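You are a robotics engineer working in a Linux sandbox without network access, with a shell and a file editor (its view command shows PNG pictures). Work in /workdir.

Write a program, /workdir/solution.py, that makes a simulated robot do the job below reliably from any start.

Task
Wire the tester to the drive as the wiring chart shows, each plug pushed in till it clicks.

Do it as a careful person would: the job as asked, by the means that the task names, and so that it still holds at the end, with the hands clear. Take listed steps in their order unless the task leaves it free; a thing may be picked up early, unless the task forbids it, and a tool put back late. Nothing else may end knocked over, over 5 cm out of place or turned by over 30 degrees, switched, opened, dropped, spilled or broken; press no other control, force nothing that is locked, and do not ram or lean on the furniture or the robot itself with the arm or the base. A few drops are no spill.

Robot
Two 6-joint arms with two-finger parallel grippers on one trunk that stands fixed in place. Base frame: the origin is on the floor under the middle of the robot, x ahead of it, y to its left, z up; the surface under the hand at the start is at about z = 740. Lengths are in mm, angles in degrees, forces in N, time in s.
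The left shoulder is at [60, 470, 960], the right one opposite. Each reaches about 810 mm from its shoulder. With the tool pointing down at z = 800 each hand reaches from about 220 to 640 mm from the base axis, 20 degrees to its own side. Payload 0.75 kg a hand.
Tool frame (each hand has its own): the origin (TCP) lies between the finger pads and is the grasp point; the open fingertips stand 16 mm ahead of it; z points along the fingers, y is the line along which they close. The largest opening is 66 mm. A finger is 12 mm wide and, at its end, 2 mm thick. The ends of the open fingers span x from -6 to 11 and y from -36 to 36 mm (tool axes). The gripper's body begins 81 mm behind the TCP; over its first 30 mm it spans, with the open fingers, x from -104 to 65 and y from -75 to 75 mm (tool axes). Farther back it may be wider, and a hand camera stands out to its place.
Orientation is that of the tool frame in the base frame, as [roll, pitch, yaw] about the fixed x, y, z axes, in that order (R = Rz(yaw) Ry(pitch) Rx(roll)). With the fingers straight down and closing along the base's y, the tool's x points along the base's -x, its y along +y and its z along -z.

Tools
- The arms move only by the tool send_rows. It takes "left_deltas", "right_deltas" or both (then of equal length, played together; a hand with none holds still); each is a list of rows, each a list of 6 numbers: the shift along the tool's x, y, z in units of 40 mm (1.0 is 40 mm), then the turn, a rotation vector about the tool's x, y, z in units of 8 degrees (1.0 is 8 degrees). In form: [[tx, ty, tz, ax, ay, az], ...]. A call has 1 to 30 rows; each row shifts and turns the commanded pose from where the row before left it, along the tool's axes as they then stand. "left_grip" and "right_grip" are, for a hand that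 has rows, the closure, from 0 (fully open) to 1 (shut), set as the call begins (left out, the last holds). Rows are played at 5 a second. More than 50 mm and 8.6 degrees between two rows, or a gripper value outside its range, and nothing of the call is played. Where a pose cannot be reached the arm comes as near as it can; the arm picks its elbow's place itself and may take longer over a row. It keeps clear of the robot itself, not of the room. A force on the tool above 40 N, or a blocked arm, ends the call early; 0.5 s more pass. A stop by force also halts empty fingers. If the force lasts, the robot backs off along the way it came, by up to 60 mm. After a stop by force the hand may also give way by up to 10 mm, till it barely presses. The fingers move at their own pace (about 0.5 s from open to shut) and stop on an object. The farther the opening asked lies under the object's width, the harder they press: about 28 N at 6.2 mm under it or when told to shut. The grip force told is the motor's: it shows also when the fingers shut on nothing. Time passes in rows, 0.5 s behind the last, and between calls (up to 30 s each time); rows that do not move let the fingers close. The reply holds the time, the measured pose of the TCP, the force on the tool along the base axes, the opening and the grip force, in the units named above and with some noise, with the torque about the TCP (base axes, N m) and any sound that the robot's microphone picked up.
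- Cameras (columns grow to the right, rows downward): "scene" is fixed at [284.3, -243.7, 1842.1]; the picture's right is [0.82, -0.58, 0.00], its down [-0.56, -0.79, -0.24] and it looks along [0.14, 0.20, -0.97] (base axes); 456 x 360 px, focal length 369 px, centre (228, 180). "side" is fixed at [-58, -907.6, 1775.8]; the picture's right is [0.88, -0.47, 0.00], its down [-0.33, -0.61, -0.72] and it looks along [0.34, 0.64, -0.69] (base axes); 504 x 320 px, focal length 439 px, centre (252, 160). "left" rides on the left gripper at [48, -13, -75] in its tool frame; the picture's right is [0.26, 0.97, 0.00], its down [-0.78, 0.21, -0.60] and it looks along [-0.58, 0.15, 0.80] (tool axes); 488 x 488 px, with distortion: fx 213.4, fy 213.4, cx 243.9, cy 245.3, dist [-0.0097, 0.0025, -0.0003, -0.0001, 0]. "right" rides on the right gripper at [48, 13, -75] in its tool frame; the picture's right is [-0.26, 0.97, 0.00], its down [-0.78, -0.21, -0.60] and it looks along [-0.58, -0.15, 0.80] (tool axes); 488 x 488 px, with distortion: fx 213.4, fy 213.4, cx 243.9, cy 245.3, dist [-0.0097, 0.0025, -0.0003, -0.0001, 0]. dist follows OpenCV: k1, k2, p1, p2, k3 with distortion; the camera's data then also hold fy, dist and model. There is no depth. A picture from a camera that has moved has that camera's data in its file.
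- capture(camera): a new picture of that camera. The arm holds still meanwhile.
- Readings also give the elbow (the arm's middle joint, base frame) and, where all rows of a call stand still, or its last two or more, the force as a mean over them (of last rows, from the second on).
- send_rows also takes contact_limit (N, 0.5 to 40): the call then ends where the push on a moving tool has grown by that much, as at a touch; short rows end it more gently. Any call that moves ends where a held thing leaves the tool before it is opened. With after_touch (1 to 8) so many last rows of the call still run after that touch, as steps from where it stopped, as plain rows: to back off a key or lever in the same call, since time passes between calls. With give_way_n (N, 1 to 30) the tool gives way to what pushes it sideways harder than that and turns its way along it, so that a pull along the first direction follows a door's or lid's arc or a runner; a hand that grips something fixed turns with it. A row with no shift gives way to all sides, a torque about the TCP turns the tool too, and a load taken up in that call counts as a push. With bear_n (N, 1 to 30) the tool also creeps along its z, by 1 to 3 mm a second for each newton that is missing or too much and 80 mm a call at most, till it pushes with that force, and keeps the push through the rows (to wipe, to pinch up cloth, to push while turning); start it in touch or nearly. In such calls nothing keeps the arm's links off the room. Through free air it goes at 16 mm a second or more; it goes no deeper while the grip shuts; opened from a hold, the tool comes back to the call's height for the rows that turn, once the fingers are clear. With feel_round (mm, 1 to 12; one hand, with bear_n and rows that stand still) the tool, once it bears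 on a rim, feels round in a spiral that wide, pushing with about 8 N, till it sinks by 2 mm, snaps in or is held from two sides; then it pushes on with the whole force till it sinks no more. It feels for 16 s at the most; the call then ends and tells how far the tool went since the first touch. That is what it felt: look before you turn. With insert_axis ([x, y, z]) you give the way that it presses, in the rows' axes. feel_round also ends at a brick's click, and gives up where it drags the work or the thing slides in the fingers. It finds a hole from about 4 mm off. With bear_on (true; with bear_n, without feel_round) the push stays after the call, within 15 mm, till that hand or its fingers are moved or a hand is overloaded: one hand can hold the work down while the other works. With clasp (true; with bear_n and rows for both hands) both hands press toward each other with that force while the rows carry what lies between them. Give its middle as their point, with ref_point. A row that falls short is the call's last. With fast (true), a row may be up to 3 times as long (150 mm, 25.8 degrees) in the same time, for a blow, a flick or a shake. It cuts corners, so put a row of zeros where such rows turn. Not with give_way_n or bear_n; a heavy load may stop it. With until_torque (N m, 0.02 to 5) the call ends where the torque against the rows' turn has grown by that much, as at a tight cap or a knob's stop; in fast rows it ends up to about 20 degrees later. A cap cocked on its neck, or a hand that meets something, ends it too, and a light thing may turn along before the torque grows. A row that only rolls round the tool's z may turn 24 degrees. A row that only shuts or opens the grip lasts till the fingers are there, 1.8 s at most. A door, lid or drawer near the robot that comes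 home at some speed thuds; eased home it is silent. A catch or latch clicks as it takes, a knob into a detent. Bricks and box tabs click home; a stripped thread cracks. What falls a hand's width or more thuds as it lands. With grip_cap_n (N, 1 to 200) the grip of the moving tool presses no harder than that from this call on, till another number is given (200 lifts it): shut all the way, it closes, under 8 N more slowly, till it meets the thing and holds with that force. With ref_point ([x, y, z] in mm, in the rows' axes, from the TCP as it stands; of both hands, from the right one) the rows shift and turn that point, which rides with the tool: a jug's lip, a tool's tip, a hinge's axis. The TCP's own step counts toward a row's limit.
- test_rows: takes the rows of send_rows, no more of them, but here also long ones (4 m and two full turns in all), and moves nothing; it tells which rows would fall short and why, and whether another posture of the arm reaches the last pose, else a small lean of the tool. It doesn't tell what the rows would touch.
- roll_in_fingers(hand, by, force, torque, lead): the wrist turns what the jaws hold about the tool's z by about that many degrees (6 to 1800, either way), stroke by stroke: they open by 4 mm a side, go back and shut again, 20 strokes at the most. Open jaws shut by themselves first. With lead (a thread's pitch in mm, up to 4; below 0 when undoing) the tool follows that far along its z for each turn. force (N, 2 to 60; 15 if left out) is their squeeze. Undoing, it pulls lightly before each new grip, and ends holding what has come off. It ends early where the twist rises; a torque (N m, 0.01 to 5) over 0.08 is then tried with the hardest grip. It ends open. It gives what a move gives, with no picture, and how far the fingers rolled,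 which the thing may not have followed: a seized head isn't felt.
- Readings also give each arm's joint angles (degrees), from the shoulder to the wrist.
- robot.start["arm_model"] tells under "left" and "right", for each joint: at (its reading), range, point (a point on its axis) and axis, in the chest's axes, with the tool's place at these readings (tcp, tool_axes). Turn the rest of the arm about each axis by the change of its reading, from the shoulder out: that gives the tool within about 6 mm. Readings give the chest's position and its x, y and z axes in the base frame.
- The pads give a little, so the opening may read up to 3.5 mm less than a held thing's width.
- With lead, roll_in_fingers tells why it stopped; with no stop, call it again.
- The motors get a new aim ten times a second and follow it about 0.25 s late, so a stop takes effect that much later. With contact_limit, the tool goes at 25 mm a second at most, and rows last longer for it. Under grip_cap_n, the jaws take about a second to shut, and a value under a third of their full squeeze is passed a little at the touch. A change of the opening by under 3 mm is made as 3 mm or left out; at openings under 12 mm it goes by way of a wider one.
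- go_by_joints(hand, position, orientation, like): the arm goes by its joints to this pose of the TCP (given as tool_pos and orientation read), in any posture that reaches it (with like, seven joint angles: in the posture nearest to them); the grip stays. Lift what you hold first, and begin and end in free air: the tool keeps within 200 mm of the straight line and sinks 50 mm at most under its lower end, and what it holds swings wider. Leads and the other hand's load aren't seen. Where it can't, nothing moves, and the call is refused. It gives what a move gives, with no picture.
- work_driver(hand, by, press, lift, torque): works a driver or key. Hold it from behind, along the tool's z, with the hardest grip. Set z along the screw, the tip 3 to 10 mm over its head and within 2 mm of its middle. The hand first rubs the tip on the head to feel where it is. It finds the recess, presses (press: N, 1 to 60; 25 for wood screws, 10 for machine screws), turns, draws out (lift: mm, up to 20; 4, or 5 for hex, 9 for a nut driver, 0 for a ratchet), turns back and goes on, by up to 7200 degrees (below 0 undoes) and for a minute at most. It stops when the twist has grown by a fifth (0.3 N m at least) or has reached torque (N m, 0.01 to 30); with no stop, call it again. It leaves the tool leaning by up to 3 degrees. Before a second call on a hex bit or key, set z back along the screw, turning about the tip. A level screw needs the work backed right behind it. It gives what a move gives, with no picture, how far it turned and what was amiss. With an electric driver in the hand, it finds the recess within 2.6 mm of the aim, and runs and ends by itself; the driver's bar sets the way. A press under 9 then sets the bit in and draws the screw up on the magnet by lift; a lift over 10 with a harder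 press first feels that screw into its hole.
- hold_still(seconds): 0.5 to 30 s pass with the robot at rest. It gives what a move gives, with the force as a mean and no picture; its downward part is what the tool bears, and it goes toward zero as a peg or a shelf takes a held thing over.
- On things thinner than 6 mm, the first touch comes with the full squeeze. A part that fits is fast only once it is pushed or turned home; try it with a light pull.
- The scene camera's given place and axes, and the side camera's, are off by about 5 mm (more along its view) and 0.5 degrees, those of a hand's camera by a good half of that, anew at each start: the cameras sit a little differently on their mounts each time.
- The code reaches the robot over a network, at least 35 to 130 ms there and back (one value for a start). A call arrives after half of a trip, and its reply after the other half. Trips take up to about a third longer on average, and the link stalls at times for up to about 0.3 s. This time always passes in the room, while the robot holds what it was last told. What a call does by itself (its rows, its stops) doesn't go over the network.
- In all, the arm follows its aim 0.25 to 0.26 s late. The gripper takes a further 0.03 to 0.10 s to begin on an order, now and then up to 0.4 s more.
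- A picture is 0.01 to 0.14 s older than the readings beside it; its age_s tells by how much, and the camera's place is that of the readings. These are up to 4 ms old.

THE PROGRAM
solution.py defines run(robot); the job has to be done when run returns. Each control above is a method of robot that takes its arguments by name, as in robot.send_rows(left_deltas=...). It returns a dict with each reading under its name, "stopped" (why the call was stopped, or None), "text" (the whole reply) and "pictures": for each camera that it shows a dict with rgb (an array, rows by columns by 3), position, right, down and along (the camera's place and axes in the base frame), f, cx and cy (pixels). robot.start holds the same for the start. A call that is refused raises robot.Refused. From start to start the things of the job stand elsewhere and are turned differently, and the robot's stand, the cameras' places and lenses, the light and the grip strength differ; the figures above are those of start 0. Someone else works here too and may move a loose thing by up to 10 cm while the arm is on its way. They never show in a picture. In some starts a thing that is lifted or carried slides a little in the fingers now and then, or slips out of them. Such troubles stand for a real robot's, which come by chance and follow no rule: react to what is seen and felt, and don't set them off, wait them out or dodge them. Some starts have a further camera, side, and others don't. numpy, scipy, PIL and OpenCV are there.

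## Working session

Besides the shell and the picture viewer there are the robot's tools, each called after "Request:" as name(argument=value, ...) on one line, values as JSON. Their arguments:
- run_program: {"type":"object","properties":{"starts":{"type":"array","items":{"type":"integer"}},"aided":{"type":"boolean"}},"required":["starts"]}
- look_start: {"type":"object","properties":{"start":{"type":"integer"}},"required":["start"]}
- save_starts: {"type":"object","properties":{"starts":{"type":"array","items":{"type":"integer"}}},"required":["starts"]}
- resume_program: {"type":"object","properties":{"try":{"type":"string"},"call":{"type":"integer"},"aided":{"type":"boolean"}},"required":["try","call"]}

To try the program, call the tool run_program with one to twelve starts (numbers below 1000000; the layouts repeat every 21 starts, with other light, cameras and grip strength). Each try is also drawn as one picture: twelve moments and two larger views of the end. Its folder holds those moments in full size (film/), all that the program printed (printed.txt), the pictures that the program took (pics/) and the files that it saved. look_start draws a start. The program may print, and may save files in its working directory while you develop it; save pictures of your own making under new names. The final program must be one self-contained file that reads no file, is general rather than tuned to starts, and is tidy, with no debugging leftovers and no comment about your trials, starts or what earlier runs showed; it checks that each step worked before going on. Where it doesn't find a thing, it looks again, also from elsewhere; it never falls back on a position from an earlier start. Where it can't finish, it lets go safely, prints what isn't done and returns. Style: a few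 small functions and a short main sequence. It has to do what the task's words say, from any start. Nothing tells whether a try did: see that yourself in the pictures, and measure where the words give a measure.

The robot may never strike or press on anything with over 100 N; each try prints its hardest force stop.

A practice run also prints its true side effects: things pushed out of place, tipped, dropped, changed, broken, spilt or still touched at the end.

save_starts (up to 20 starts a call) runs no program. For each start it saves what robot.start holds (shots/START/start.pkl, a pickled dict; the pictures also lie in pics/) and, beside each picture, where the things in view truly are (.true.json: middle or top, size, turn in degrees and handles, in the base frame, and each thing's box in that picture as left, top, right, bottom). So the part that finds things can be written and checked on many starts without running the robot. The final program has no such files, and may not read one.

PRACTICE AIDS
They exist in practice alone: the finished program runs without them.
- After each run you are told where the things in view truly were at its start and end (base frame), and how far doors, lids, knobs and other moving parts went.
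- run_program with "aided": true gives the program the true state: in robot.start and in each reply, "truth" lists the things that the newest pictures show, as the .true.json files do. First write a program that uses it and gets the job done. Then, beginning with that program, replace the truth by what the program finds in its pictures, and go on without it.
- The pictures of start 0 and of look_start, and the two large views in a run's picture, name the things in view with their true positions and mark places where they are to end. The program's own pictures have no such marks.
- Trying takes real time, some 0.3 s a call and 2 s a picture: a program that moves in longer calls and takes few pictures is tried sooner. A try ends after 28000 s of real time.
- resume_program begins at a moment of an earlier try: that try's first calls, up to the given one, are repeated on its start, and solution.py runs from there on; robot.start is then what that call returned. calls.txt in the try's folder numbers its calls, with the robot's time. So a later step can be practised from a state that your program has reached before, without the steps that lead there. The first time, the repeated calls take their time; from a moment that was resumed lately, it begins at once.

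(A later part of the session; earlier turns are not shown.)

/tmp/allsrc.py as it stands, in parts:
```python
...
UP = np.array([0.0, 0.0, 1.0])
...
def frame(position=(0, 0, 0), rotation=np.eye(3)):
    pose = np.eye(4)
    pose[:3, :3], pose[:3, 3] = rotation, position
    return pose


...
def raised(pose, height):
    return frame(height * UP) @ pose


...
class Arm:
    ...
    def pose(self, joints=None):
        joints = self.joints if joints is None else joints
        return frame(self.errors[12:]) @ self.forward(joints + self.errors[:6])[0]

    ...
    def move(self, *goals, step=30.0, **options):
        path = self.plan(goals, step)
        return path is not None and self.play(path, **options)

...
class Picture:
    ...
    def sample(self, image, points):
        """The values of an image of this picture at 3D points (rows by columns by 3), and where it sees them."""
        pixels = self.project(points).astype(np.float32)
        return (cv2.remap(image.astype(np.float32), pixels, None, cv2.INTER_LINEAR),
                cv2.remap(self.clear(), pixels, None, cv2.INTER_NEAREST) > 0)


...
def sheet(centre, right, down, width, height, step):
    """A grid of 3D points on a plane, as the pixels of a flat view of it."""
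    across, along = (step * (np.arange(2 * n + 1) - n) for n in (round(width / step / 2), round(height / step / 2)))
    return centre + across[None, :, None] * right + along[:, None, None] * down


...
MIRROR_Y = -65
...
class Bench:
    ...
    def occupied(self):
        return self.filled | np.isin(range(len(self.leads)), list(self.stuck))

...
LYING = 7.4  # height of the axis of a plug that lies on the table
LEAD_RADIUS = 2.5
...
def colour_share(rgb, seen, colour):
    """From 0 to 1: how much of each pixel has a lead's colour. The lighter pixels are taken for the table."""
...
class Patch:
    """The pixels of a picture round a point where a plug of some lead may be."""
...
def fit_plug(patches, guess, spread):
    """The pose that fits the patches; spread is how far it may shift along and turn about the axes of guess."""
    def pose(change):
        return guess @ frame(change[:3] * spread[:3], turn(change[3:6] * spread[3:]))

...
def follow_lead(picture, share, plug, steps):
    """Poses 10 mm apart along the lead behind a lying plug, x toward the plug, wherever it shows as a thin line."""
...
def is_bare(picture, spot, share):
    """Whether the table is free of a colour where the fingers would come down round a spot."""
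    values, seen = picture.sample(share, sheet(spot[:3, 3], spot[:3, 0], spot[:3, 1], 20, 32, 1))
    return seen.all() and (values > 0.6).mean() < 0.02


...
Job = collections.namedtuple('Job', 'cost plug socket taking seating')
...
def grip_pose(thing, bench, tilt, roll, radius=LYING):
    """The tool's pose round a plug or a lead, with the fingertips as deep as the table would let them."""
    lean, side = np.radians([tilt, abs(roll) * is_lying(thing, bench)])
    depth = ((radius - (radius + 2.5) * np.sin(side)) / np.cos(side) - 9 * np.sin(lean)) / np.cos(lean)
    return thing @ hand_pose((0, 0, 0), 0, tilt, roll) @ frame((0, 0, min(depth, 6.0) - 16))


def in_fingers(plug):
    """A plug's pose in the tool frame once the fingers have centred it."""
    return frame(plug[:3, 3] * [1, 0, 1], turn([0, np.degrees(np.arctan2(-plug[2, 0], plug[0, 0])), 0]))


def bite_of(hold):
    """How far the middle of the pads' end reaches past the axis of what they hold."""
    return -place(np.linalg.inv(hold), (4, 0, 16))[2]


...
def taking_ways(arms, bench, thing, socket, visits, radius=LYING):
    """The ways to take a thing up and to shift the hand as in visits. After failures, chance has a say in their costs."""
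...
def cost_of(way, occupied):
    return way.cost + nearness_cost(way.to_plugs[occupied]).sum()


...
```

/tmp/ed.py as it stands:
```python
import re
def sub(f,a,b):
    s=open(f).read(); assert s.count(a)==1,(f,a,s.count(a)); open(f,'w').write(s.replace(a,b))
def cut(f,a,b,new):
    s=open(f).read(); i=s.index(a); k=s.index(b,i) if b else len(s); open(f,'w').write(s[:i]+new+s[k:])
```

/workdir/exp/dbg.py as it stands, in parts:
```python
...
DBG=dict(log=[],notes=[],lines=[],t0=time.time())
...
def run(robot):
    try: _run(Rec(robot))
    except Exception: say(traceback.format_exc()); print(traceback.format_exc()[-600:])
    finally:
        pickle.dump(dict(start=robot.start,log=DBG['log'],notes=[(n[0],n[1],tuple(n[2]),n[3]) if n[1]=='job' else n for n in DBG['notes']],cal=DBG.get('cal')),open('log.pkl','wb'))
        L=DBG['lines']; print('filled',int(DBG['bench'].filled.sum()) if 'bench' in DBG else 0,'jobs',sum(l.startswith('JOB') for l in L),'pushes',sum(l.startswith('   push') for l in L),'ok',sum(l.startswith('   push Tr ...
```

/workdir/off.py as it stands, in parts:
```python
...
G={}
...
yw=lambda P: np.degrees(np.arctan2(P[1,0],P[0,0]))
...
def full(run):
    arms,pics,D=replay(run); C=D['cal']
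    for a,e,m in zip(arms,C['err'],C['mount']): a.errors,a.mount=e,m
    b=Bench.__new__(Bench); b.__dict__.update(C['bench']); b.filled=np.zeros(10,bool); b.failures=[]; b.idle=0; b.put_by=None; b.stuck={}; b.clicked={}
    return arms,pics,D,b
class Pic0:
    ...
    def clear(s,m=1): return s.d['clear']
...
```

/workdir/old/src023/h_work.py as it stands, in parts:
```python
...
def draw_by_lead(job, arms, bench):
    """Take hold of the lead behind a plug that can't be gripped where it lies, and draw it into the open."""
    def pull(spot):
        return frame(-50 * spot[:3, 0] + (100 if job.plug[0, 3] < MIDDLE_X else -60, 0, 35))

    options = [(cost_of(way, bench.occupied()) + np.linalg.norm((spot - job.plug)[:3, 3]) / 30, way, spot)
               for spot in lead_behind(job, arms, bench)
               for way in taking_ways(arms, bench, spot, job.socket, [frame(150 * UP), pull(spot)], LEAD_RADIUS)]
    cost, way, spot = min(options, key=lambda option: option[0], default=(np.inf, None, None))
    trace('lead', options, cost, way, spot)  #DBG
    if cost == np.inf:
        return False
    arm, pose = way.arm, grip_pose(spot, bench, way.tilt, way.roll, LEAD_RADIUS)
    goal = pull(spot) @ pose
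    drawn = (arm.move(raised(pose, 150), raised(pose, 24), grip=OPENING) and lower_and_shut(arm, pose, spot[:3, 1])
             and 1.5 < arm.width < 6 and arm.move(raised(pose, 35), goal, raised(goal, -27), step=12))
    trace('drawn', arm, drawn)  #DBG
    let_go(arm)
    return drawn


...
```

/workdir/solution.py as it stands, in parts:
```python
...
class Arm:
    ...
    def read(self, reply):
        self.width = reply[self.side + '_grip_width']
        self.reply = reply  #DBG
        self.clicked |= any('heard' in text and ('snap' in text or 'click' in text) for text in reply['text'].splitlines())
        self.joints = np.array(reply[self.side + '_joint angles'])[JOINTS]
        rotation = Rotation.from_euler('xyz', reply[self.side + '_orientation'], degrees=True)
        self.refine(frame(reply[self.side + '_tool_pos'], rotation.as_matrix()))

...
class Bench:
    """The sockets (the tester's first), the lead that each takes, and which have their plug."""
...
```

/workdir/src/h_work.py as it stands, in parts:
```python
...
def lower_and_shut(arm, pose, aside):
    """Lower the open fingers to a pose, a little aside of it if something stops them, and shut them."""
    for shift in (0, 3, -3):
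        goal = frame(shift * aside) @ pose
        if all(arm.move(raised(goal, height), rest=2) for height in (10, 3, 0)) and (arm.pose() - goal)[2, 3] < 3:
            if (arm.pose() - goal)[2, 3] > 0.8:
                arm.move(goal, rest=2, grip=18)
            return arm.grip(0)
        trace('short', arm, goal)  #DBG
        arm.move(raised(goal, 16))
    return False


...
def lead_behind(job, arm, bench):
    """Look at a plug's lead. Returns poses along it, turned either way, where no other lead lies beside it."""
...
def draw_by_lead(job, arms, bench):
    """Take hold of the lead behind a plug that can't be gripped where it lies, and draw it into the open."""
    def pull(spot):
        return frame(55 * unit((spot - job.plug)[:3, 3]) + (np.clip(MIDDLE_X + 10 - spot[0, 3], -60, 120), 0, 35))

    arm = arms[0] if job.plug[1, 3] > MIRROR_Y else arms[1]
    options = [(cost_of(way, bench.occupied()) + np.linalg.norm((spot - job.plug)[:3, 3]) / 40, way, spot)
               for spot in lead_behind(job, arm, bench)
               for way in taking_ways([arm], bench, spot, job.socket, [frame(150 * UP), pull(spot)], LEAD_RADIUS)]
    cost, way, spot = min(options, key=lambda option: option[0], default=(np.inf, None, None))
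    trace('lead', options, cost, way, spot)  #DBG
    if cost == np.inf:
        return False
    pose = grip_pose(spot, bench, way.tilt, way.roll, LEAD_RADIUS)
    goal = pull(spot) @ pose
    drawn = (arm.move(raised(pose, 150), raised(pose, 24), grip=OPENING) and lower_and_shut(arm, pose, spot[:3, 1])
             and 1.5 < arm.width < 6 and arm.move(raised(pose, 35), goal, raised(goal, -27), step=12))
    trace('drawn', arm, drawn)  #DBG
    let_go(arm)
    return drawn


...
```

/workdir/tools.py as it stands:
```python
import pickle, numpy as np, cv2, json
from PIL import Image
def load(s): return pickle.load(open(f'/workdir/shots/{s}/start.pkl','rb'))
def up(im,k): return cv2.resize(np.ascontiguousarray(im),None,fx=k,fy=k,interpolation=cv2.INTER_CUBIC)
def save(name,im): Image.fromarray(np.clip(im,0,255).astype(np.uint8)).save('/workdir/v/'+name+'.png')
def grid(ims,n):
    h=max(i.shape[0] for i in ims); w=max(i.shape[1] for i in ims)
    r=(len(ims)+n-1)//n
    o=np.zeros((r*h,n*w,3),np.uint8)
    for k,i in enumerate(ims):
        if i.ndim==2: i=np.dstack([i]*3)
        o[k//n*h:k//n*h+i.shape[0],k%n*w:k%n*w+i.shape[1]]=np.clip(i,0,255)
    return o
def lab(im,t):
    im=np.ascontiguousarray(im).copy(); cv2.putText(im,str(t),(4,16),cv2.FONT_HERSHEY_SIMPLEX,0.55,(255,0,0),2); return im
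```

```bash
cd /workdir; rm -f v/a.png; cat > /tmp/a.py <<'E'
from off import *
arms,pics,D,b=full('024_start61')
sel=[p for p in pics if p.call in(576,611)]
ims=[]
for p in sel:
    pts=sheet([300,-100,b.table+2.5],(0,-1,0),(-1,0,0),800,330,0.6)
    flat,seen=p.sample(p.rgb,pts); flat=np.clip(flat*1.3,0,255).astype(np.uint8)
    shares=[colour_share(p.rgb,p.clear()>0,c) for c in b.colours]
    n=[n for n in D['notes'] if n[1]=='job' and n[0]<=p.call][-1]; plug=n[2][1]
    patch=Patch(p,plug[:3,3],2,b.colours); plug=fit_plug([patch],plug,[4,4,0,0,0,8])
    spots=follow_lead(p,shares.pop(2),plug,40)
    for s in spots:
        u=(-100+400-s[1,3])/0.6; v=(300+165-s[0,3])/0.6
        bare=is_bare(p,s,np.max(shares,0))
        cv2.circle(flat,(int(u),int(v)),2,(0,255,0) if bare else (255,0,0),-1)
    print([ (int(s[0,3]),int(s[1,3]),int(yw(s))) for s in spots[::3]])
    ims.append(flat)
cv2.imwrite('v/a.png',np.vstack(ims)[...,::-1])
for n,(name,k,r) in enumerate(D['log']):
    if 576<n<589 and name=='send_rows': print(n,r['right_tool_pos'],r['right_orientation'],r['right_grip_width'],r['stopped'],r['right_ft_force'])
print(b.table,arms[1].errors)
E
./py /tmp/a.py | tail -50
```

```text
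[(191, -250, -99), (196, -220, -99), (205, -191, -107), (205, -162, -87), (205, -132, -91), (202, -102, -87), (202, -72, -83), (197, -43, -75), (197, -13, -91), (207, 14, -119), (225, 38, -127), (247, 58, -151), (273, 73, -155)]
[(191, -249, -96), (197, -220, -100), (203, -190, -104), (202, -161, -80), (202, -131, -92), (201, -101, -96), (201, -71, -88), (195, -42, -76), (196, -12, -92), (209, 14, -120), (227, 38, -128), (249, 59, -140), (275, 73, -156), (302, 86, -156)]
577 [294.3, -418.3, 998.1] [179.2, -0.6, -177.3] 65.7 None [6.1, 2.2, 0.6]
578 [209.2, -138.6, 836.1] [155.9, -0.2, -89.3] 23.8 None [1.1, 0.5, 3.3]
579 [207.9, -135.5, 769.9] [155.2, 0.2, -89.8] 23.8 None [-0.4, -0.8, 3.0]
580 [208.6, -134.2, 762.7] [155.7, 0.8, -89.5] 23.8 None [0.3, 1.0, 2.3]
581 [208.2, -134.5, 760.8] [155.5, 1.1, -89.4] 23.4 None [-1.1, 0.9, 7.5]
582 [209.2, -134.9, 759.7] [155.5, 0.5, -89.7] 17.8 None [-5.2, -6.5, 6.6]
583 [209.6, -134.6, 757.9] [155.6, 0.5, -89.8] 0.0 None [-3.7, -5.4, 3.3]
584 [204.1, -134.4, 760.7] [154.8, 0.1, -89.4] 22.4 None [-6.1, -6.4, 12.1]
585 [219.3, -137.0, 839.9] [155.7, 0.5, -89.9] 24.1 None [0.1, 0.0, -5.3]
586 [279.1, -136.3, 908.6] [155.5, 0.5, -90.1] 24.1 None [-6.0, -6.1, 0.0]
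587 [294.4, -419.3, 998.7] [178.9, -0.6, -176.6] 66.0 None [5.3, 2.5, 0.7]
588 [294.0, -419.6, 998.4] [178.9, -0.7, -176.7] 66.0 None [4.6, 2.1, 0.4]
743.3617920802244 [-0.3   0.08 -0.43 -0.05 -0.31  2.69  0.06 -2.   -3.98 -0.27  0.1   0.1   0.    0.08  0.59]
```

View /workdir/v/a.png

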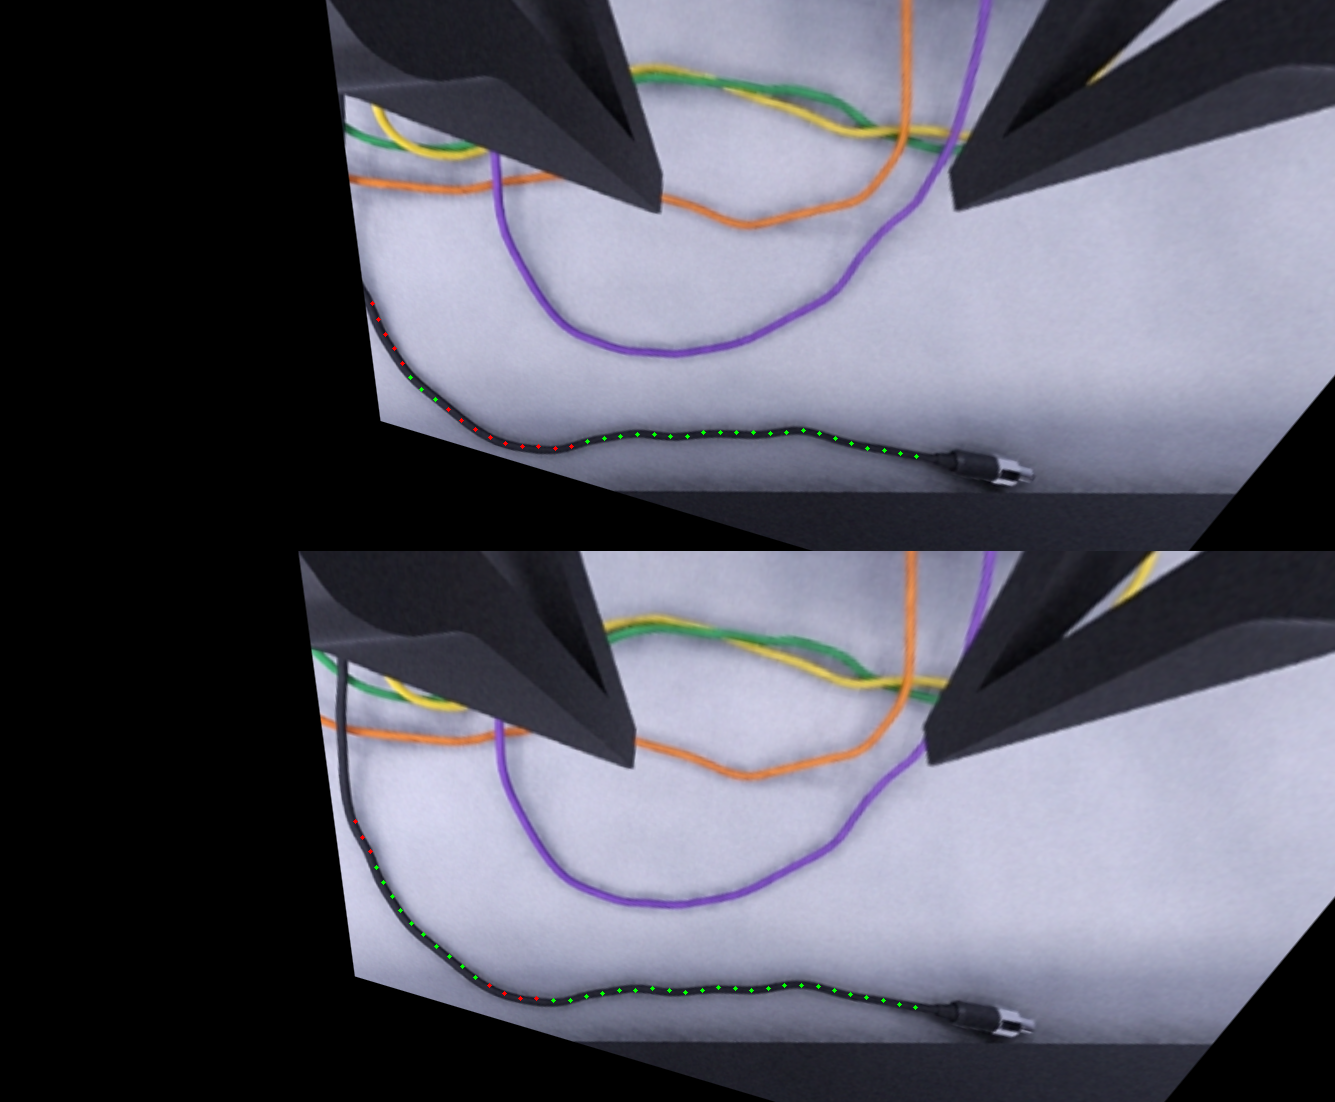

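```bash
cd /workdir; ls exp; grep -l -i resume exp/* *.py 2>/dev/null; sed -n 545,552p runs/024_start61/calls.txt | cut -c1-150; cat > /tmp/a.py <<'E'
from off import *
arms,pics,D,b=full('024_start61')
for r in (LYING,LEAD_RADIUS):
    th=frame((300,0,b.table+r))
    for tilt in (0,6,13,20,28,36):
        print(r,tilt,[round(bite_of(in_fingers(np.linalg.inv(grip_pose(th,b,tilt,roll,r))@th)),2) for roll in (0,12,24,36,45)])
print(D['start'].keys()); print(D['log'][548][2].keys())
E
./py /tmp/a.py
```

```text
an1.py
ba.py
bad.py
dbg.py
dev.py
e1.py
e10.py
e11.py
e2.py
e20.py
e3.py
e4.py
e5.py
e6.py
e7.py
e8.py
e9.py
fit1.py
fit2.py
fit3.py
kin.py
lib0.py
mkset.py
plan_sim.py
pushes.py
spot_test.py
545 996.3 s send_rows
546 997.6 s send_rows
547 999.2 s send_rows
548 1001.6 s send_rows
549 1003.8 s send_rows
550 1004.9 s send_rows
551 1008.3 s send_rows
552 1012.0 s send_rows
7.4 0 [np.float64(6.0), np.float64(5.46), np.float64(3.69), np.float64(1.95), np.float64(0.57)]
7.4 6 [np.float64(6.39), np.float64(4.94), np.float64(3.17), np.float64(1.43), np.float64(0.04)]
7.4 13 [np.float64(6.28), np.float64(4.34), np.float64(2.57), np.float64(0.83), np.float64(-0.56)]
7.4 20 [np.float64(5.69), np.float64(3.75), np.float64(1.98), np.float64(0.24), np.float64(-1.14)]
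7.4 28 [np.float64(5.05), np.float64(3.11), np.float64(1.35), np.float64(-0.39), np.float64(-1.78)]
7.4 36 [np.float64(4.46), np.float64(2.52), np.float64(0.75), np.float64(-0.98), np.float64(-2.37)]
2.5 0 [np.float64(2.5), np.float64(1.49), np.float64(0.51), np.float64(-0.54), np.float64(-1.46)]
2.5 6 [np.float64(1.98), np.float64(0.97), np.float64(-0.01), np.float64(-1.07), np.float64(-1.99)]
2.5 13 [np.float64(1.38), np.float64(0.37), np.float64(-0.61), np.float64(-1.67), np.float64(-2.59)]
2.5 20 [np.float64(0.79), np.float64(-0.22), np.float64(-1.2), np.float64(-2.25), np.float64(-3.17)]
2.5 28 [np.float64(0.15), np.float64(-0.85), np.float64(-1.84), np.float64(-2.89), np.float64(-3.81)]
2.5 36 [np.float64(-0.44), np.float64(-1.45), np.float64(-2.43), np.float64(-3.48), np.float64(-4.4)]
dict_keys(['stopped', 'text', 'time', 'left_tool_pos', 'left_orientation', 'left_ft_force', 'left_ft_torque', 'left_grip_width', 'left_finger_force', 'left_joint angles', 'left_elbow', 'right_tool_pos', 'right_orientation', 'right_ft_force', 'right_ft_torque', 'right_grip_width', 'right_finger_force', 'right_joint angles', 'right_elbow', 'chest position', 'chest axes', 'truth', 'pictures', 'arm_model'])
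dict_keys(['stopped', 'text', 'time', 'left_tool_pos', 'left_orientation', 'left_ft_force', 'left_ft_torque', 'left_grip_width', 'left_finger_force', 'left_joint angles', 'left_elbow', 'right_tool_pos', 'right_orientation', 'right_ft_force', 'right_ft_torque', 'right_grip_width', 'right_finger_force', 'right_joint angles', 'right_elbow', "left joints allow a turn about the tool's z of", 'chest position', 'chest axes', 'truth', 'pictures'])
```

```bash
cd /workdir; export OMP_NUM_THREADS=1; cp -r src old/src024; grep -A30 "JOB call 662" runs/024_start76/trace.txt | cut -c1-220; cat > /tmp/a.py <<'E'
import sys; sys.path.insert(0,'/tmp')
from ed import *
f='src/h_work.py'
sub(f,"""    for shift in (0, 3, -3):
        goal = frame(shift * aside) @ pose
        if all(arm.move(raised(goal, height), rest=2) for height in (10, 3, 0)) and (arm.pose() - goal)[2, 3] < 3:
""","""    for shift in (0, 3, -3):
        goal = frame(shift * aside) @ pose
        if all(arm.move(step, rest=2) and (arm.pose() - step)[2, 3] < 3 for step in (raised(goal, height) for height in (11, 6, 3, 0))):
""")
sub(f,"""    options = [(cost_of(way, bench.occupied()) + np.linalg.norm((spot - job.plug)[:3, 3]) / 40, way, spot)
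               for spot in lead_behind(job, arm, bench)
               for way in taking_ways([arm], bench, spot, job.socket, [frame(150 * UP), pull(spot)], LEAD_RADIUS)]
""","""    options = [(cost_of(way, bench.occupied()) + np.linalg.norm((spot - job.plug)[:3, 3]) / 60 + 4 / way.bite, way, spot)
               for spot in lead_behind(job, arms[int(job.plug[1, 3] < MIRROR_Y)], bench)
               for way in taking_ways(arms, bench, spot, job.socket, [frame(150 * UP), pull(spot)], LEAD_RADIUS)]
""")
sub(f,"""    arm = arms[0] if job.plug[1, 3] > MIRROR_Y else arms[1]
""","")
sub(f,"""    pose = grip_pose(spot, bench, way.tilt, way.roll, LEAD_RADIUS)
""","""    arm, pose = way.arm, grip_pose(spot, bench, way.tilt, way.roll, LEAD_RADIUS)
""")
E
python3 /tmp/a.py; cat > /tmp/a.py <<'E'
from off import *
import off
for run,calls in (('024_start61',(576,611)),('024_start82',(579,)),('024_start83',(564,600)),('024_start58',(645,))):
  arms,pics,D,b=full(run)
  for c in calls:
    p=[p for p in pics if p.call>=c][0]
    n=[n for n in D['notes'] if n[1]=='job' and n[0]<=p.call][-1]; job=Job(*n[2]); b.filled=n[3]
    G['tour']=lambda arm,v:[p]; 
    def tr_(tag,*a):
        if tag=='lead':
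            o=sorted(a[0],key=lambda o:o[0]); print(run,c,job.plug[:2,3],len(o))
            for k in o[:60:12]: print('   %.1f'%k[0],k[1].arm.side,k[1].tilt,k[1].roll,k[2][:2,3].round(),int(yw(k[2])))
            raise StopIteration
    G['trace']=tr_
    t=time.time()
    try: draw_by_lead(job,arms,b)
    except StopIteration: pass
    print('   t %.1f'%(time.time()-t))
E
./py /tmp/a.py
```

```text
JOB call 662 black s5 cost 1.9 ('right', 20, 0) ('right', 20, 0) at [ 374.  -225.4  752.4] [-10.  -0.] loose 2
  hover [-1.3 -0.7  0. ] h7.4 [-12.4  -0. ] 0.59 true-est [-2.2 -0.2 -1.4] tilt 79
  hover [-0.4 -0.3  0.2] h7.6 [-11.8   0.1] 0.65 true-est [-3.  -0.6 -1.6] tilt 79
  grip w 13.4 32.7 hold [ 0.2 12.7 20.1] y-2.3 err [0.2 2.3 1.3]
  sight hold [-1.3  0.7  0.7] y-0.1 0.84 mouth [-0.   0.1 -0.1] true-est [-4.3  0.5 -2.3] tilt 81
  touch [-4.4  0.1  0.1] [-0.3 -0.9 -0.1] [ 0.7  0.3 -0.3]
   push False 4:4.4 6:5.7 8:7.0 10:7.7 12:7.8 14:8.0 16:8.2 18:8.7 20:9.0 22:9.1 24:9.6 [ 9.6 -0.1  0.9] [-30.6  -3.7   6.2]
  sight hold [0.  0.1 0.5] y0.0 0.84 mouth [-0.   0.1  0. ] true-est [-4.5  0.4 -1.9] tilt 84
  touch [-3.8 -0.2 -0.4] [-0.7  0.2  0.2] [ 0.8 -0.9 -0. ]
   push False 4:4.5 6:5.5 8:7.4 10:7.9 12:8.3 14:8.6 16:8.9 18:9.2 20:9.6 22:9.8 24:10.1 [10.1  0.1 -0.9] [-36.5  -7.2   2.7]
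  sight hold [-0.2 -0.1  0.1] y0.1 0.85 mouth [-0.   0.4 -0. ] true-est [-4.4  0.1 -2.2] tilt 84
  touch [-3.6  0.3 -0.5] [-1.7 -0.5  0.2] [ 2.4 -1.7  0.4]
   push False 4:3.4 6:3.7 8:3.8 10:3.8 12:3.9 14:4.0 16:4.0 18:4.0 20:4.0 22:4.3 24:5.1 [5.1 0.1 0.2] [-36.3  -7.1   5.9]
  sight hold [ 0.9 -0.2  0.5] y0.1 0.87 mouth [-0.   0.2 -0.1] true-est [-5.1  0.1 -1.9] tilt 84
  touch [-4.1  1.3  0.1] [-1.1 -0.3 -0.6] [ 2.5  0.8 -0.1]
   push False 4:3.0 6:3.1 8:3.1 10:3.1 12:3.2 14:3.3 16:3.3 18:3.4 20:3.4 22:3.5 24:3.5 [ 3.5  1.1 -0.6] [-31.   -0.7   4.3]
  sight hold [ 0.4 -0.3  0. ] y0.1 0.84 mouth [-0.   0.   0.1] true-est [-4.7  0.2 -1.6] tilt 86
  touch [-5.5  0.5  0.6] [-1.1  0.  -0.2] [ 2.   0.4 -0.3]
   push False 4:3.3 6:3.3 8:3.4 10:3.4 12:3.5 14:3.5 16:3.5 18:3.6 20:3.7 22:4.0 24:4.2 [ 4.2  0.4 -0.5] [-33.8  -4.3   4.3]
  sight hold [ 0.4 -0.2  0.1] y0.2 0.85 mouth [-0.   0.3  0.3] true-est [-4.9 -0.  -2.3] tilt 85
  touch [-4.3  0.1  0.1] [-0.6  0.8  0.1] [ 2.4 -0.4 -0.8]
   push True 4:5.0 6:5.4 8:6.6 10:7.8 12:8.3 14:8.9 16:9.7 18:10.1 20:10.3 22:12.5 24:13.8 [13.8 -1.9  0.1] [-32.9 -10.5  -0.1]
JOB call 819 purple s4 cost 3.1 ('right', 20, 0) ('right', 20, 0) at [309.8  72.  752.4] [101.2  -0. ] loose 1
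  hover [-0.   0.2  0. ] h7.4 [101.7  -0. ] 0.98 true-est [-3.   2.3 -4.4] tilt 90
  hover [-1.1  1.2 -1.7] h5.7 [101.5  -0.9] 0.99 true-est [-2.   1.3 -2.8] tilt 90
  grip w 13.4 32.9 hold [ 0.1 11.2 19.9] y1.6 err [ 1.4  0.5 -0.1]
  sight hold [ 1.  -0.2  0. ] y0.8 0.97 mouth [-0.   0.3 -0.2] true-est [-0.7 -0.5 -3.5] tilt 89
  touch [-3.5 -0.1  0.2] [-1.5  1.  -0.5] [ 0.5  0.2 -0.1]
   push True 4:2.6 6:4.8 8:5.5 10:6.0 12:6.5 14:6.9 16:10.9 [10.9  0.6  0.1] [-23.2  -6.9  -0.2]
024_start61 576 [ 178.17 -294.54] 13
   12.1 left 0 12 [238.  54.] 44
   24.3 left 6 12 [231.  47.] 52
   t 4.5
024_start61 611 [ 185.68 -283.6 ] 50
   8.4 left 0 0 [275.  74.] 23
   11.4 left 6 12 [275.  74.] 23
   13.2 left 6 -12 [275.  74.] 23
   17.2 left 0 24 [235.  46.] 47
   22.0 left 0 -24 [266.  70.] -148
   t 6.1
024_start82 579 [ 185.61 -279.89] 67
   8.3 left 0 0 [276.  74.] 21
   10.2 left 0 -12 [285.  78.] 25
   11.7 left 20 0 [285.  78.] -154
   13.1 left 6 -12 [285.  78.] -154
   16.9 left 0 24 [235.  47.] 49
   t 6.8
024_start83 564 [ 190.29 -396.46] 123
   9.0 right 0 0 [262. -38.] 54
   11.1 left 6 0 [262. -38.] 54
   12.1 right 0 12 [233. -90.] 66
   12.8 left 20 0 [251. -54.] -117
   13.4 right 6 -12 [233. -90.] -113
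   t 7.6
024_start83 600 [ 191.07 -396.73] 124
   9.0 right 0 0 [263. -38.] 54
   11.1 left 6 0 [263. -38.] 54
   12.0 right 13 0 [263. -38.] 54
   12.7 left 6 -12 [263. -38.] -125
   13.6 left 6 0 [251. -54.] -117
   t 7.8
024_start58 645 [ 177.49 -241.27] 122
   6.0 right 0 0 [292. -52.] 66
   6.6 left 0 0 [292. -52.] 66
   7.2 left 6 0 [299. -33.] 70
   8.0 right 6 0 [299. -33.] -109
   8.3 right 0 -12 [ 257. -113.] -121
   t 2.9
```

```bash
cd /workdir; export OMP_NUM_THREADS=1; cat > exp/mkresume.py <<'E'
# ./py exp/mkresume.py run:job_call ... -> solution.py that goes on from the round of that job
from off import *
import base64,os
S={}
for a in sys.argv[1:]:
    run,c=a.split(':'); c=int(c)
    D=pickle.load(open(f'/workdir/runs/{run}/log.pkl','rb'))
    job=[n for n in D['notes'] if n[1]=='job' and n[0]==c][0]
    k=c
    # back to the end of the last job: two parks follow each tour
    caps=[i for i,l in enumerate(D['log'][:c]) if l[0]=='capture']
    k=caps[-1]
    while any(k-4<=i<k for i in caps): k=max(i for i in caps if i<k)
    k-=1
    while D['log'][k-1][0]!='send_rows' or abs(D['log'][k-1][2]['left_tool_pos'][1]-420)>12 or abs(D['log'][k-1][2]['right_tool_pos'][1]+420)>12: k-=1
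    st={x:v for x,v in D['start'].items() if x not in('pictures','truth')}
    st['pictures']={s:{x:v for x,v in p.items() if x!='rgb'} for s,p in D['start']['pictures'].items()}
    S[round(D['log'][k-1][2]['time'])]=dict(start=st,cal=D['cal'],filled=job[3])
    print(run,'resume at call',k,'time',D['log'][k-1][2]['time'])
os.system('./build')
open('solution.py','a').write(f'''
import base64
RES=pickle.loads(base64.b64decode({base64.b64encode(pickle.dumps(S))!r}))
_run0=_run
def _run(robot):
    global survey
    now=robot.start; R=RES[min(RES,key=lambda t:abs(t-now['time']))]; robot.start=R['start']
    def survey(arms):
        for a,e,m in zip(arms,R['cal']['err'],R['cal']['mount']): a.errors,a.mount=e,m; a.read(now)
        b=Bench.__new__(Bench); b.__dict__.update(R['cal']['bench']); b.filled=R['filled'].copy(); b.clicked={{int(s):True for s in np.flatnonzero(b.filled)}}
        DBG['arms']=arms; DBG['cal']=dict(R['cal'],calls=0); DBG['start']=R['start']; return b
    _run0(robot)
''')
E
sed -i "s/pickle.dump(dict(start=robot.start,/pickle.dump(dict(start=DBG.get('start',robot.start),/" exp/dbg.py; ./py exp/mkresume.py 024_start61:575 024_start82:578 024_start83:563 024_start58:644
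```

```text
1248 solution.py
024_start61 resume at call 551 time 1008.3
024_start82 resume at call 554 time 1014.8
024_start83 resume at call 539 time 1031.0
024_start58 resume at call 620 time 1097.1
```

Request:
resume_program(try="024_start61", call=551, aided=true)

```text
start 61: the program ran to its end; ended at 1240 s after 133 calls; force stops 0; side effects: none; picture: runs/025_start61/film.png
truly, at the start (base frame, mm): black lead middle [205.0, 16.0, 743.0]; black plug middle [229.0, 323.0, 747.0], turned 176.0 degrees; black plug middle [181.0, -290.0, 747.0], turned 176.0 degrees; purple lead middle [288.0, -101.0, 743.0]; purple plug middle [273.0, 206.0, 747.0], turned -177.0 degrees; purple plug middle [303.0, -408.0, 747.0], turned 2.0 degrees; orange lead middle [338.0, -141.0, 743.0]; orange plug middle [333.0, 166.0, 747.0], turned -179.0 degrees; orange plug middle [343.0, -449.0, 747.0], turned 1.0 degrees; yellow lead middle [433.0, -9.0, 743.0]; yellow plug middle [471.0, 292.0, 747.0], turned 175.0 degrees; yellow plug middle [388.0, -306.0, 747.0], turned -1.0 degrees; green lead middle [432.0, -152.0, 744.0]; green plug middle [418.0, 155.0, 747.0], turned 2.0 degrees; green plug middle [447.0, -459.0, 747.0], turned -98.0 degrees
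truly, at the end (base frame, mm): black lead middle [338.0, -28.0, 759.0]; black plug middle [477.0, 70.0, 785.0], turned -89.0 degrees; black plug middle [477.0, -186.0, 785.0], turned 117.0 degrees; purple lead middle [329.0, -125.0, 758.0]; purple plug middle [477.0, -14.0, 786.0], turned -94.0 degrees; purple plug middle [477.0, -270.0, 784.0], turned 145.0 degrees; orange lead middle [364.0, -55.0, 756.0]; orange plug middle [477.0, 154.0, 785.0], turned 52.0 degrees; orange plug middle [477.0, -228.0, 785.0], turned 94.0 degrees; yellow lead middle [398.0, -132.0, 756.0]; yellow plug middle [477.0, 28.0, 785.0], turned -125.0 degrees; yellow plug middle [477.0, -354.0, 785.0], turned 89.0 degrees; green lead middle [397.0, -105.0, 756.0]; green plug middle [477.0, 112.0, 785.0], turned 91.0 degrees; green plug middle [477.0, -312.0, 785.0], turned 95.0 degrees
filled 10 jobs 3 pushes 1 ok 1 events 0 real 685
```

```bash
cd /workdir; cut -c1-200 runs/025_start61/trace.txt
```

```text
JOB call 24 black s5 cost 25.0 None None at [ 184.3 -286.7  750.8] [-112.1   -0. ] loose 1
  follow [ 184.1 -287.6  750.8] 0.56 True 39
  lead 35 9.545332032274164 ('left', 0) [260.2  65.7 745.9]
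  drawn True 2.6
JOB call 62 black s5 cost 11.3 ('right', 20, -24) None at [ 202.4 -212.7  750.8] [-106.   -0.] loose 1
  hover [ 3.4 -1.1  0. ] h7.4 [-102.9   -0. ] 0.75 true-est [-10.1  -1.8  -2.8] tilt 90
  hover [ 1.7 -0.2 -0.9] h6.5 [-106.    -0.1] 0.71 true-est [-8.2 -2.7 -1.8] tilt 90
  grip w 13.5 31.6 hold [-0.7 16.8 20.1] y-0.7 err [1.3 0.9 0.8]
JOB call 99 black s5 cost 0.9 ('right', 13, 0) ('right', 13, 0) at [ 372.1 -127.3  750.8] [-38.5  -0. ] loose 1
  hover [0.2 0.1 0. ] h7.4 [-38.8  -0. ] 0.85 true-est [-4.   0.4 -2.8] tilt 89
  hover [ 0.6  0.3 -0.8] h6.6 [-38.9  -0.1] 0.87 true-est [-4.4  0.1 -1.9] tilt 89
  grip w 13.5 32.2 hold [ 0.4  9.7 13.2] y0.7 err [-0.  -0.9 -0.7]
  sight hold [ 0.3 -0.  -0.6] y0.6 0.82 mouth [ 0.   0.3 -0.1] true-est [-3.4  1.2 -2.1] tilt 90
  touch [-4.7  0.8 -0.4] [-0.1 -0.8  0.4] [ 0.6 -0.4  0.4]
   push True 4:2.9 6:4.7 8:5.6 10:6.6 12:6.9 14:10.7 [10.7 -0.1  0.1] [-19.9  -4.5   1.9]
```

Request:
resume_program(try="024_start82", call=554, aided=true)

```text
start 82: the program ran to its end; ended at 1261 s after 146 calls; force stops 0; side effects: none; picture: runs/026_start82/film.png
truly, at the start (base frame, mm): black lead middle [205.0, 16.0, 743.0]; black plug middle [229.0, 323.0, 747.0], turned 176.0 degrees; black plug middle [181.0, -290.0, 747.0], turned 176.0 degrees; purple lead middle [288.0, -101.0, 743.0]; purple plug middle [273.0, 206.0, 747.0], turned -177.0 degrees; purple plug middle [303.0, -408.0, 747.0], turned 2.0 degrees; orange lead middle [338.0, -141.0, 743.0]; orange plug middle [333.0, 166.0, 747.0], turned -179.0 degrees; orange plug middle [343.0, -449.0, 747.0], turned 1.0 degrees; yellow lead middle [433.0, -9.0, 743.0]; yellow plug middle [471.0, 292.0, 747.0], turned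 175.0 degrees; yellow plug middle [388.0, -306.0, 747.0], turned -1.0 degrees; green lead middle [432.0, -152.0, 744.0]; green plug middle [418.0, 155.0, 747.0], turned 2.0 degrees; green plug middle [447.0, -459.0, 747.0], turned -98.0 degrees
truly, at the end (base frame, mm): black lead middle [338.0, -30.0, 761.0]; black plug middle [477.0, 70.0, 785.0], turned -89.0 degrees; black plug middle [477.0, -186.0, 786.0], turned -29.0 degrees; purple lead middle [330.0, -125.0, 758.0]; purple plug middle [477.0, -14.0, 784.0], turned -81.0 degrees; purple plug middle [477.0, -270.0, 786.0], turned 81.0 degrees; orange lead middle [363.0, -54.0, 757.0]; orange plug middle [477.0, 154.0, 785.0], turned -26.0 degrees; orange plug middle [477.0, -228.0, 786.0], turned -75.0 degrees; yellow lead middle [391.0, -139.0, 756.0]; yellow plug middle [477.0, 28.0, 785.0], turned -43.0 degrees; yellow plug middle [477.0, -354.0, 785.0], turned 89.0 degrees; green lead middle [401.0, -108.0, 754.0]; green plug middle [477.0, 111.0, 785.0], turned 97.0 degrees; green plug middle [477.0, -312.0, 784.0], turned 104.0 degrees
filled 10 jobs 3 pushes 2 ok 1 events 0 real 645
```

Request:
resume_program(try="024_start83", call=539, aided=true)

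```text
start 83: the program ran to its end; ended at 1212 s after 97 calls; force stops 0; side effects: none; picture: runs/027_start83/film.png
truly, at the start (base frame, mm): black lead middle [224.0, -100.0, 743.0]; black plug middle [255.0, 205.0, 747.0], turned 175.0 degrees; black plug middle [192.0, -406.0, 747.0], turned 175.0 degrees; purple lead middle [308.0, -144.0, 743.0]; purple plug middle [302.0, 163.0, 747.0], turned -178.0 degrees; purple plug middle [314.0, -452.0, 747.0], turned 1.0 degrees; orange lead middle [359.0, -61.0, 743.0]; orange plug middle [349.0, 246.0, 747.0], turned -178.0 degrees; orange plug middle [370.0, -368.0, 747.0], turned 2.0 degrees; yellow lead middle [402.0, -112.0, 743.0]; yellow plug middle [401.0, 196.0, 747.0], turned -179.0 degrees; yellow plug middle [403.0, -419.0, 747.0], turned 0.0 degrees; green lead middle [469.0, -84.0, 743.0]; green plug middle [472.0, 224.0, 747.0], turned 180.0 degrees; green plug middle [465.0, -391.0, 747.0], turned -1.0 degrees
truly, at the end (base frame, mm): black lead middle [336.0, -84.0, 761.0]; black plug middle [477.0, 20.0, 785.0], turned -91.0 degrees; black plug middle [477.0, -237.0, 785.0], turned -90.0 degrees; purple lead middle [329.0, -177.0, 758.0]; purple plug middle [477.0, -64.0, 785.0], turned -86.0 degrees; purple plug middle [477.0, -320.0, 785.0], turned -86.0 degrees; orange lead middle [353.0, -85.0, 756.0]; orange plug middle [477.0, 104.0, 784.0], turned -76.0 degrees; orange plug middle [477.0, -278.0, 785.0], turned 91.0 degrees; yellow lead middle [382.0, -196.0, 757.0]; yellow plug middle [477.0, -22.0, 785.0], turned -93.0 degrees; yellow plug middle [477.0, -404.0, 786.0], turned 77.0 degrees; green lead middle [369.0, -152.0, 757.0]; green plug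 middle [478.0, 62.0, 785.0], turned 90.0 degrees; green plug middle [477.0, -362.0, 785.0], turned 90.0 degrees
filled 10 jobs 2 pushes 1 ok 1 events 0 real 620
```

Request:
resume_program(try="024_start58", call=620, aided=true)

```text
start 58: the program ran to its end; ended at 1406 s after 176 calls; force stops 2, the hardest at 40 N; side effects: none; picture: runs/028_start58/film.png
truly, at the start (base frame, mm): black lead middle [298.0, 28.0, 744.0]; black plug middle [380.0, 316.0, 747.0], turned -10.0 degrees; black plug middle [181.0, -239.0, 748.0], turned 175.0 degrees; purple lead middle [278.0, -69.0, 743.0]; purple plug middle [283.0, 238.0, 747.0], turned 180.0 degrees; purple plug middle [274.0, -377.0, 747.0], turned -3.0 degrees; orange lead middle [339.0, -165.0, 744.0]; orange plug middle [255.0, 127.0, 748.0], turned -65.0 degrees; orange plug middle [367.0, -470.0, 747.0], turned 3.0 degrees; yellow lead middle [401.0, -97.0, 743.0]; yellow plug middle [395.0, 210.0, 747.0], turned -179.0 degrees; yellow plug middle [406.0, -405.0, 747.0], turned 1.0 degrees; green lead middle [472.0, -156.0, 743.0]; green plug middle [466.0, 151.0, 747.0], turned -178.0 degrees; green plug middle [479.0, -463.0, 747.0], turned 1.0 degrees
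truly, at the end (base frame, mm): black lead middle [365.0, -1.0, 765.0]; black plug middle [477.0, 70.0, 785.0], turned -18.0 degrees; black plug middle [477.0, -186.0, 784.0], turned -90.0 degrees; purple lead middle [341.0, -112.0, 755.0]; purple plug middle [477.0, -14.0, 786.0], turned -96.0 degrees; purple plug middle [477.0, -269.0, 784.0], turned 106.0 degrees; orange lead middle [363.0, -55.0, 761.0]; orange plug middle [477.0, 154.0, 786.0], turned -90.0 degrees; orange plug middle [477.0, -228.0, 785.0], turned 62.0 degrees; yellow lead middle [395.0, -125.0, 758.0]; yellow plug middle [477.0, 28.0, 785.0], turned -91.0 degrees; yellow plug middle [477.0, -353.0, 785.0], turned 96.0 degrees; green lead middle [397.0, -107.0, 754.0]; green plug middle [477.0, 112.0, 784.0], turned 88.0 degrees; green plug middle [477.0, -312.0, 785.0], turned 89.0 degrees
filled 10 jobs 4 pushes 1 ok 1 events 1 real 821
```

```bash
cd /workdir; cut -c1-200 runs/026_start82/trace.txt runs/027_start83/trace.txt runs/028_start58/trace.txt | grep -v touch
```

```text
JOB call 24 black s5 cost 25.0 None None at [ 184.3 -282.6  750.7] [-107.7   -0. ] loose 1
  follow [ 184.  -281.4  750.7] 0.60 True 39
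  lead 46 8.338927709981911 ('left', 0) [274.8  73.7 745.8]
  drawn True 3.5
JOB call 62 black s5 cost 11.5 ('right', 20, -24) None at [ 200.6 -218.   750.7] [-108.8   -0. ] loose 1
  hover [ 2.1 -0.5  0. ] h7.4 [-107.5   -0. ] 0.78 true-est [-7.7 -1.1 -2.7] tilt 90
  hover [ 1.2 -0.3 -0.5] h6.9 [-107.8   -0. ] 0.81 true-est [-6.8 -1.4 -2.1] tilt 90
  grip w 13.7 26.2 hold [-1.  15.9 19.8] y0.0 err [0.4 1.  0.2]
JOB call 99 black s5 cost 0.9 ('right', 13, 0) ('right', 13, 0) at [ 371.2 -127.3  750.7] [-32.7  -0. ] loose 1
  hover [-0.5  0.3  0. ] h7.4 [-32.8  -0. ] 0.90 true-est [-2.6 -0.  -2.7] tilt 89
  hover [-0.3  0.6 -0.7] h6.7 [-32.7  -0.1] 0.91 true-est [-2.9 -0.3 -2. ] tilt 89
  grip w 13.7 26.0 hold [-0.8 10.7 13. ] y-0.4 err [-0.5  0.7  0.1]
  sight hold [ 0.1 -0.  -0.3] y-0.0 0.90 mouth [ 0.   0.3 -0.1] true-est [-1.9  0.5 -2.9] tilt 89
   push False 4:0.4 6:0.4 8:0.5 [ 0.5  1.1 -1.5] [-13.   -1.2   5.5]
  sight hold [ 0.  -0.1 -0.6] y-0.0 0.90 mouth [ 0.   0.2 -0. ] true-est [-2.6  0.6 -3. ] tilt 90
   push True 4:2.9 6:3.5 8:5.8 10:6.2 12:6.7 14:7.2 16:11.2 [11.2 -0.4  0.6] [-22.8  -3.9  -0.2]
JOB call 24 black s5 cost 25.0 None None at [ 191.4 -396.   748. ] [-98.6  -0. ] loose 1
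  follow [ 188.8 -395.1  748. ] 0.65 True 37
  lead 125 8.932221564439487 ('right', 0) [263.1 -37.3 743.1]
  drawn True 3.2
JOB call 62 black s5 cost 4.6 ('right', 28, -12) ('right', 28, -12) at [ 213.2 -313.5  748. ] [-118.7   -0. ] loose 1
  hover [ 1.6 -1.1  0. ] h7.4 [-118.2   -0. ] 0.70 true-est [-6.1 -2.3  0. ] tilt 91
  hover [ 0.7 -1.2 -0.5] h6.9 [-117.2   -0.1] 0.71 true-est [-5.4 -2.2  0.5] tilt 91
  grip w 13.8 25.1 hold [ 0.2 14.8 27.8] y-0.4 err [ 0.3 -0.3  0.2]
  sight hold [-0.6  0.2 -1.3] y0.2 0.87 mouth [-0.   0.2 -0.3] true-est [ 0.3 -1.1 -0.1] tilt 92
   push True 4:2.9 6:4.9 8:5.2 10:6.2 12:6.5 14:10.0 [10.   0.1  0.5] [-17.3  -3.3   0.8]
JOB call 24 black s5 cost 25.0 None None at [ 177.3 -241.6  747.5] [-119.7   -0. ] loose 1
  follow [ 177.2 -241.1  747.5] 0.76 True 25
  lead 150 6.017976783453635 ('right', 0) [292.1 -51.7 742.6]
  drawn True 2.6
JOB call 63 black s5 cost 4.3 ('right', 13, -24) ('right', 13, 0) at [ 242.7 -175.9  747.5] [-139.8   -0. ] loose 1
  hover [ 3.4 -4.4  0. ] h7.4 [-125.8   -0. ] 0.77 true-est [-8.   1.1  0.5] tilt 90
  hover [ 2.6 -3.2 -0.7] h6.7 [-127.8    0. ] 0.73 true-est [-7.1 -0.2  1.2] tilt 90
  grip w 12.2 29.1 hold [-3.8 16.7 12.5] y3.1 err [0.8 4.5 2.7]
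   !! call 73 stopped in row 3 (right hand): the held thing left the tool; the commanded pose is now the measured one
JOB call 99 black s5 cost 11.4 ('right', 20, -24) None at [ 233.4 -177.2  747.5] [-150.2   -0. ] loose 1
  hover [ 3.  -1.1  0. ] h7.4 [-143.7   -0. ] 0.69 true-est [-5.6 -0.6  0.5] tilt 89
  hover [ 4.6 -1.9 -0.4] h7.0 [-140.8    0.1] 0.77 true-est [-7.3  0.3  0.9] tilt 89
  grip w 13.4 29.0 hold [-1.4 15.7 20. ] y-0.0 err [ 1.1  0.9 -0.1]
JOB call 138 black s5 cost 1.7 ('right', 28, 0) ('right', 28, -12) at [ 360.2 -250.4  747.5] [-53.7  -0. ] loose 1
  hover [ 0.9 -1.   0. ] h7.4 [-53.3  -0. ] 0.76 true-est [-4.2 -2.8  6.5] tilt 96
  hover [-1.1 -0.5  1.9] h9.3 [-56.   -0.1] 0.76 true-est [-2.1 -3.2  4.6] tilt 96
  short [ 3.9  4.  14. ]
  grip w 13.4 28.1 hold [ 0.4 12.7 28. ] y0.4 err [-0.3 -0.5  0.4]
  sight hold [ 1.6 -1.3 -1.6] y0.0 0.84 mouth [ 0.  -0.1 -0.1] true-est [ 1.3 -3.7  1.3] tilt 96
   push True 4:2.0 6:3.5 8:5.1 10:6.0 12:6.9 14:7.3 16:11.3 [11.3  0.9  0.3] [-20.9  -5.    0.2]
```

```bash
cd /workdir; grep -n '.\{121,\}' src/*.py | grep -v '#DBG'; python3 -m pyflakes --version 2>&1 | head -1; cat /tmp/ed.py
```

```text
src/a_core.py:115:        self.clicked |= any('heard' in text and ('snap' in text or 'click' in text) for text in reply['text'].splitlines())
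src/a_core.py:228:            corners = [(x, side * (y + self.width / 2 + 0.5), z) for z, *rest in FINGER for x in rest[:2] for y in rest[2:]]
src/d_chart.py:38:    crop = cv2.resize(ink[down.min():down.max() + 1, across.min():across.max() + 1], (64, 16), interpolation=cv2.INTER_AREA)
src/d_chart.py:55:            rows.append((colour, word(ink[y - 24:y + 24, left - 85:left - 3]), word(ink[y - 24:y + 24, right + 3:right + 125])))
src/f_plugs.py:82:        window = tuple(slice(*np.clip([k - 70 // self.pixel, k + 70 // self.pixel], 0, None).astype(int)) for k in (row, column))
src/f_plugs.py:86:        seen = (picture.clear(1)[window] > 0) & (np.linalg.norm(reached - centre, axis=2) < 40) & off_trunk(picture, reached)
src/f_plugs.py:87:        shares = np.array([colour_share(picture.rgb[window], seen, colour)[seen] if seen.any() else [] for colour in colours])
src/f_plugs.py:169:            if match + leeway > 0.9 or (match + leeway > (0.55 if is_black(colour) else 0.8) and follow_lead(picture, share, plug, 6)):
src/g_plan.py:94:    """The ways to take a thing up and to shift the hand as in visits. After failures, chance has a say in their costs."""
src/g_plan.py:118:    seatings = [(cost_of(way, occupied), way) for arm in dict.fromkeys(way.arm for way in takings) for way in seating_ways(arm, bench, socket)]
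src/g_plan.py:151:        others = [jobs[0].cost if (jobs := possible_jobs(*task, occupied)) else 25 for task in tasks if task[1] != job.socket]
src/h_work.py:18:        if all(arm.move(step, rest=2) and (arm.pose() - step)[2, 3] < 3 for step in (raised(goal, height) for height in (11, 6, 3, 0))):
src/h_work.py:83:        if arm.clicked or joints is None or np.linalg.norm(astray) > 4 or (force > 8 and depth < 2.5) or depth > SEATED + 2:
src/h_work.py:178:    options = [(cost_of(way, bench.occupied()) + np.linalg.norm((spot - job.plug)[:3, 3]) / 60 + 4 / way.bite, way, spot)
python3.13: No module named pyflakes
import re
def sub(f,a,b):
    s=open(f).read(); assert s.count(a)==1,(f,a,s.count(a)); open(f,'w').write(s.replace(a,b))
def cut(f,a,b,new):
    s=open(f).read(); i=s.index(a); k=s.index(b,i) if b else len(s); open(f,'w').write(s[:i]+new+s[k:])
```

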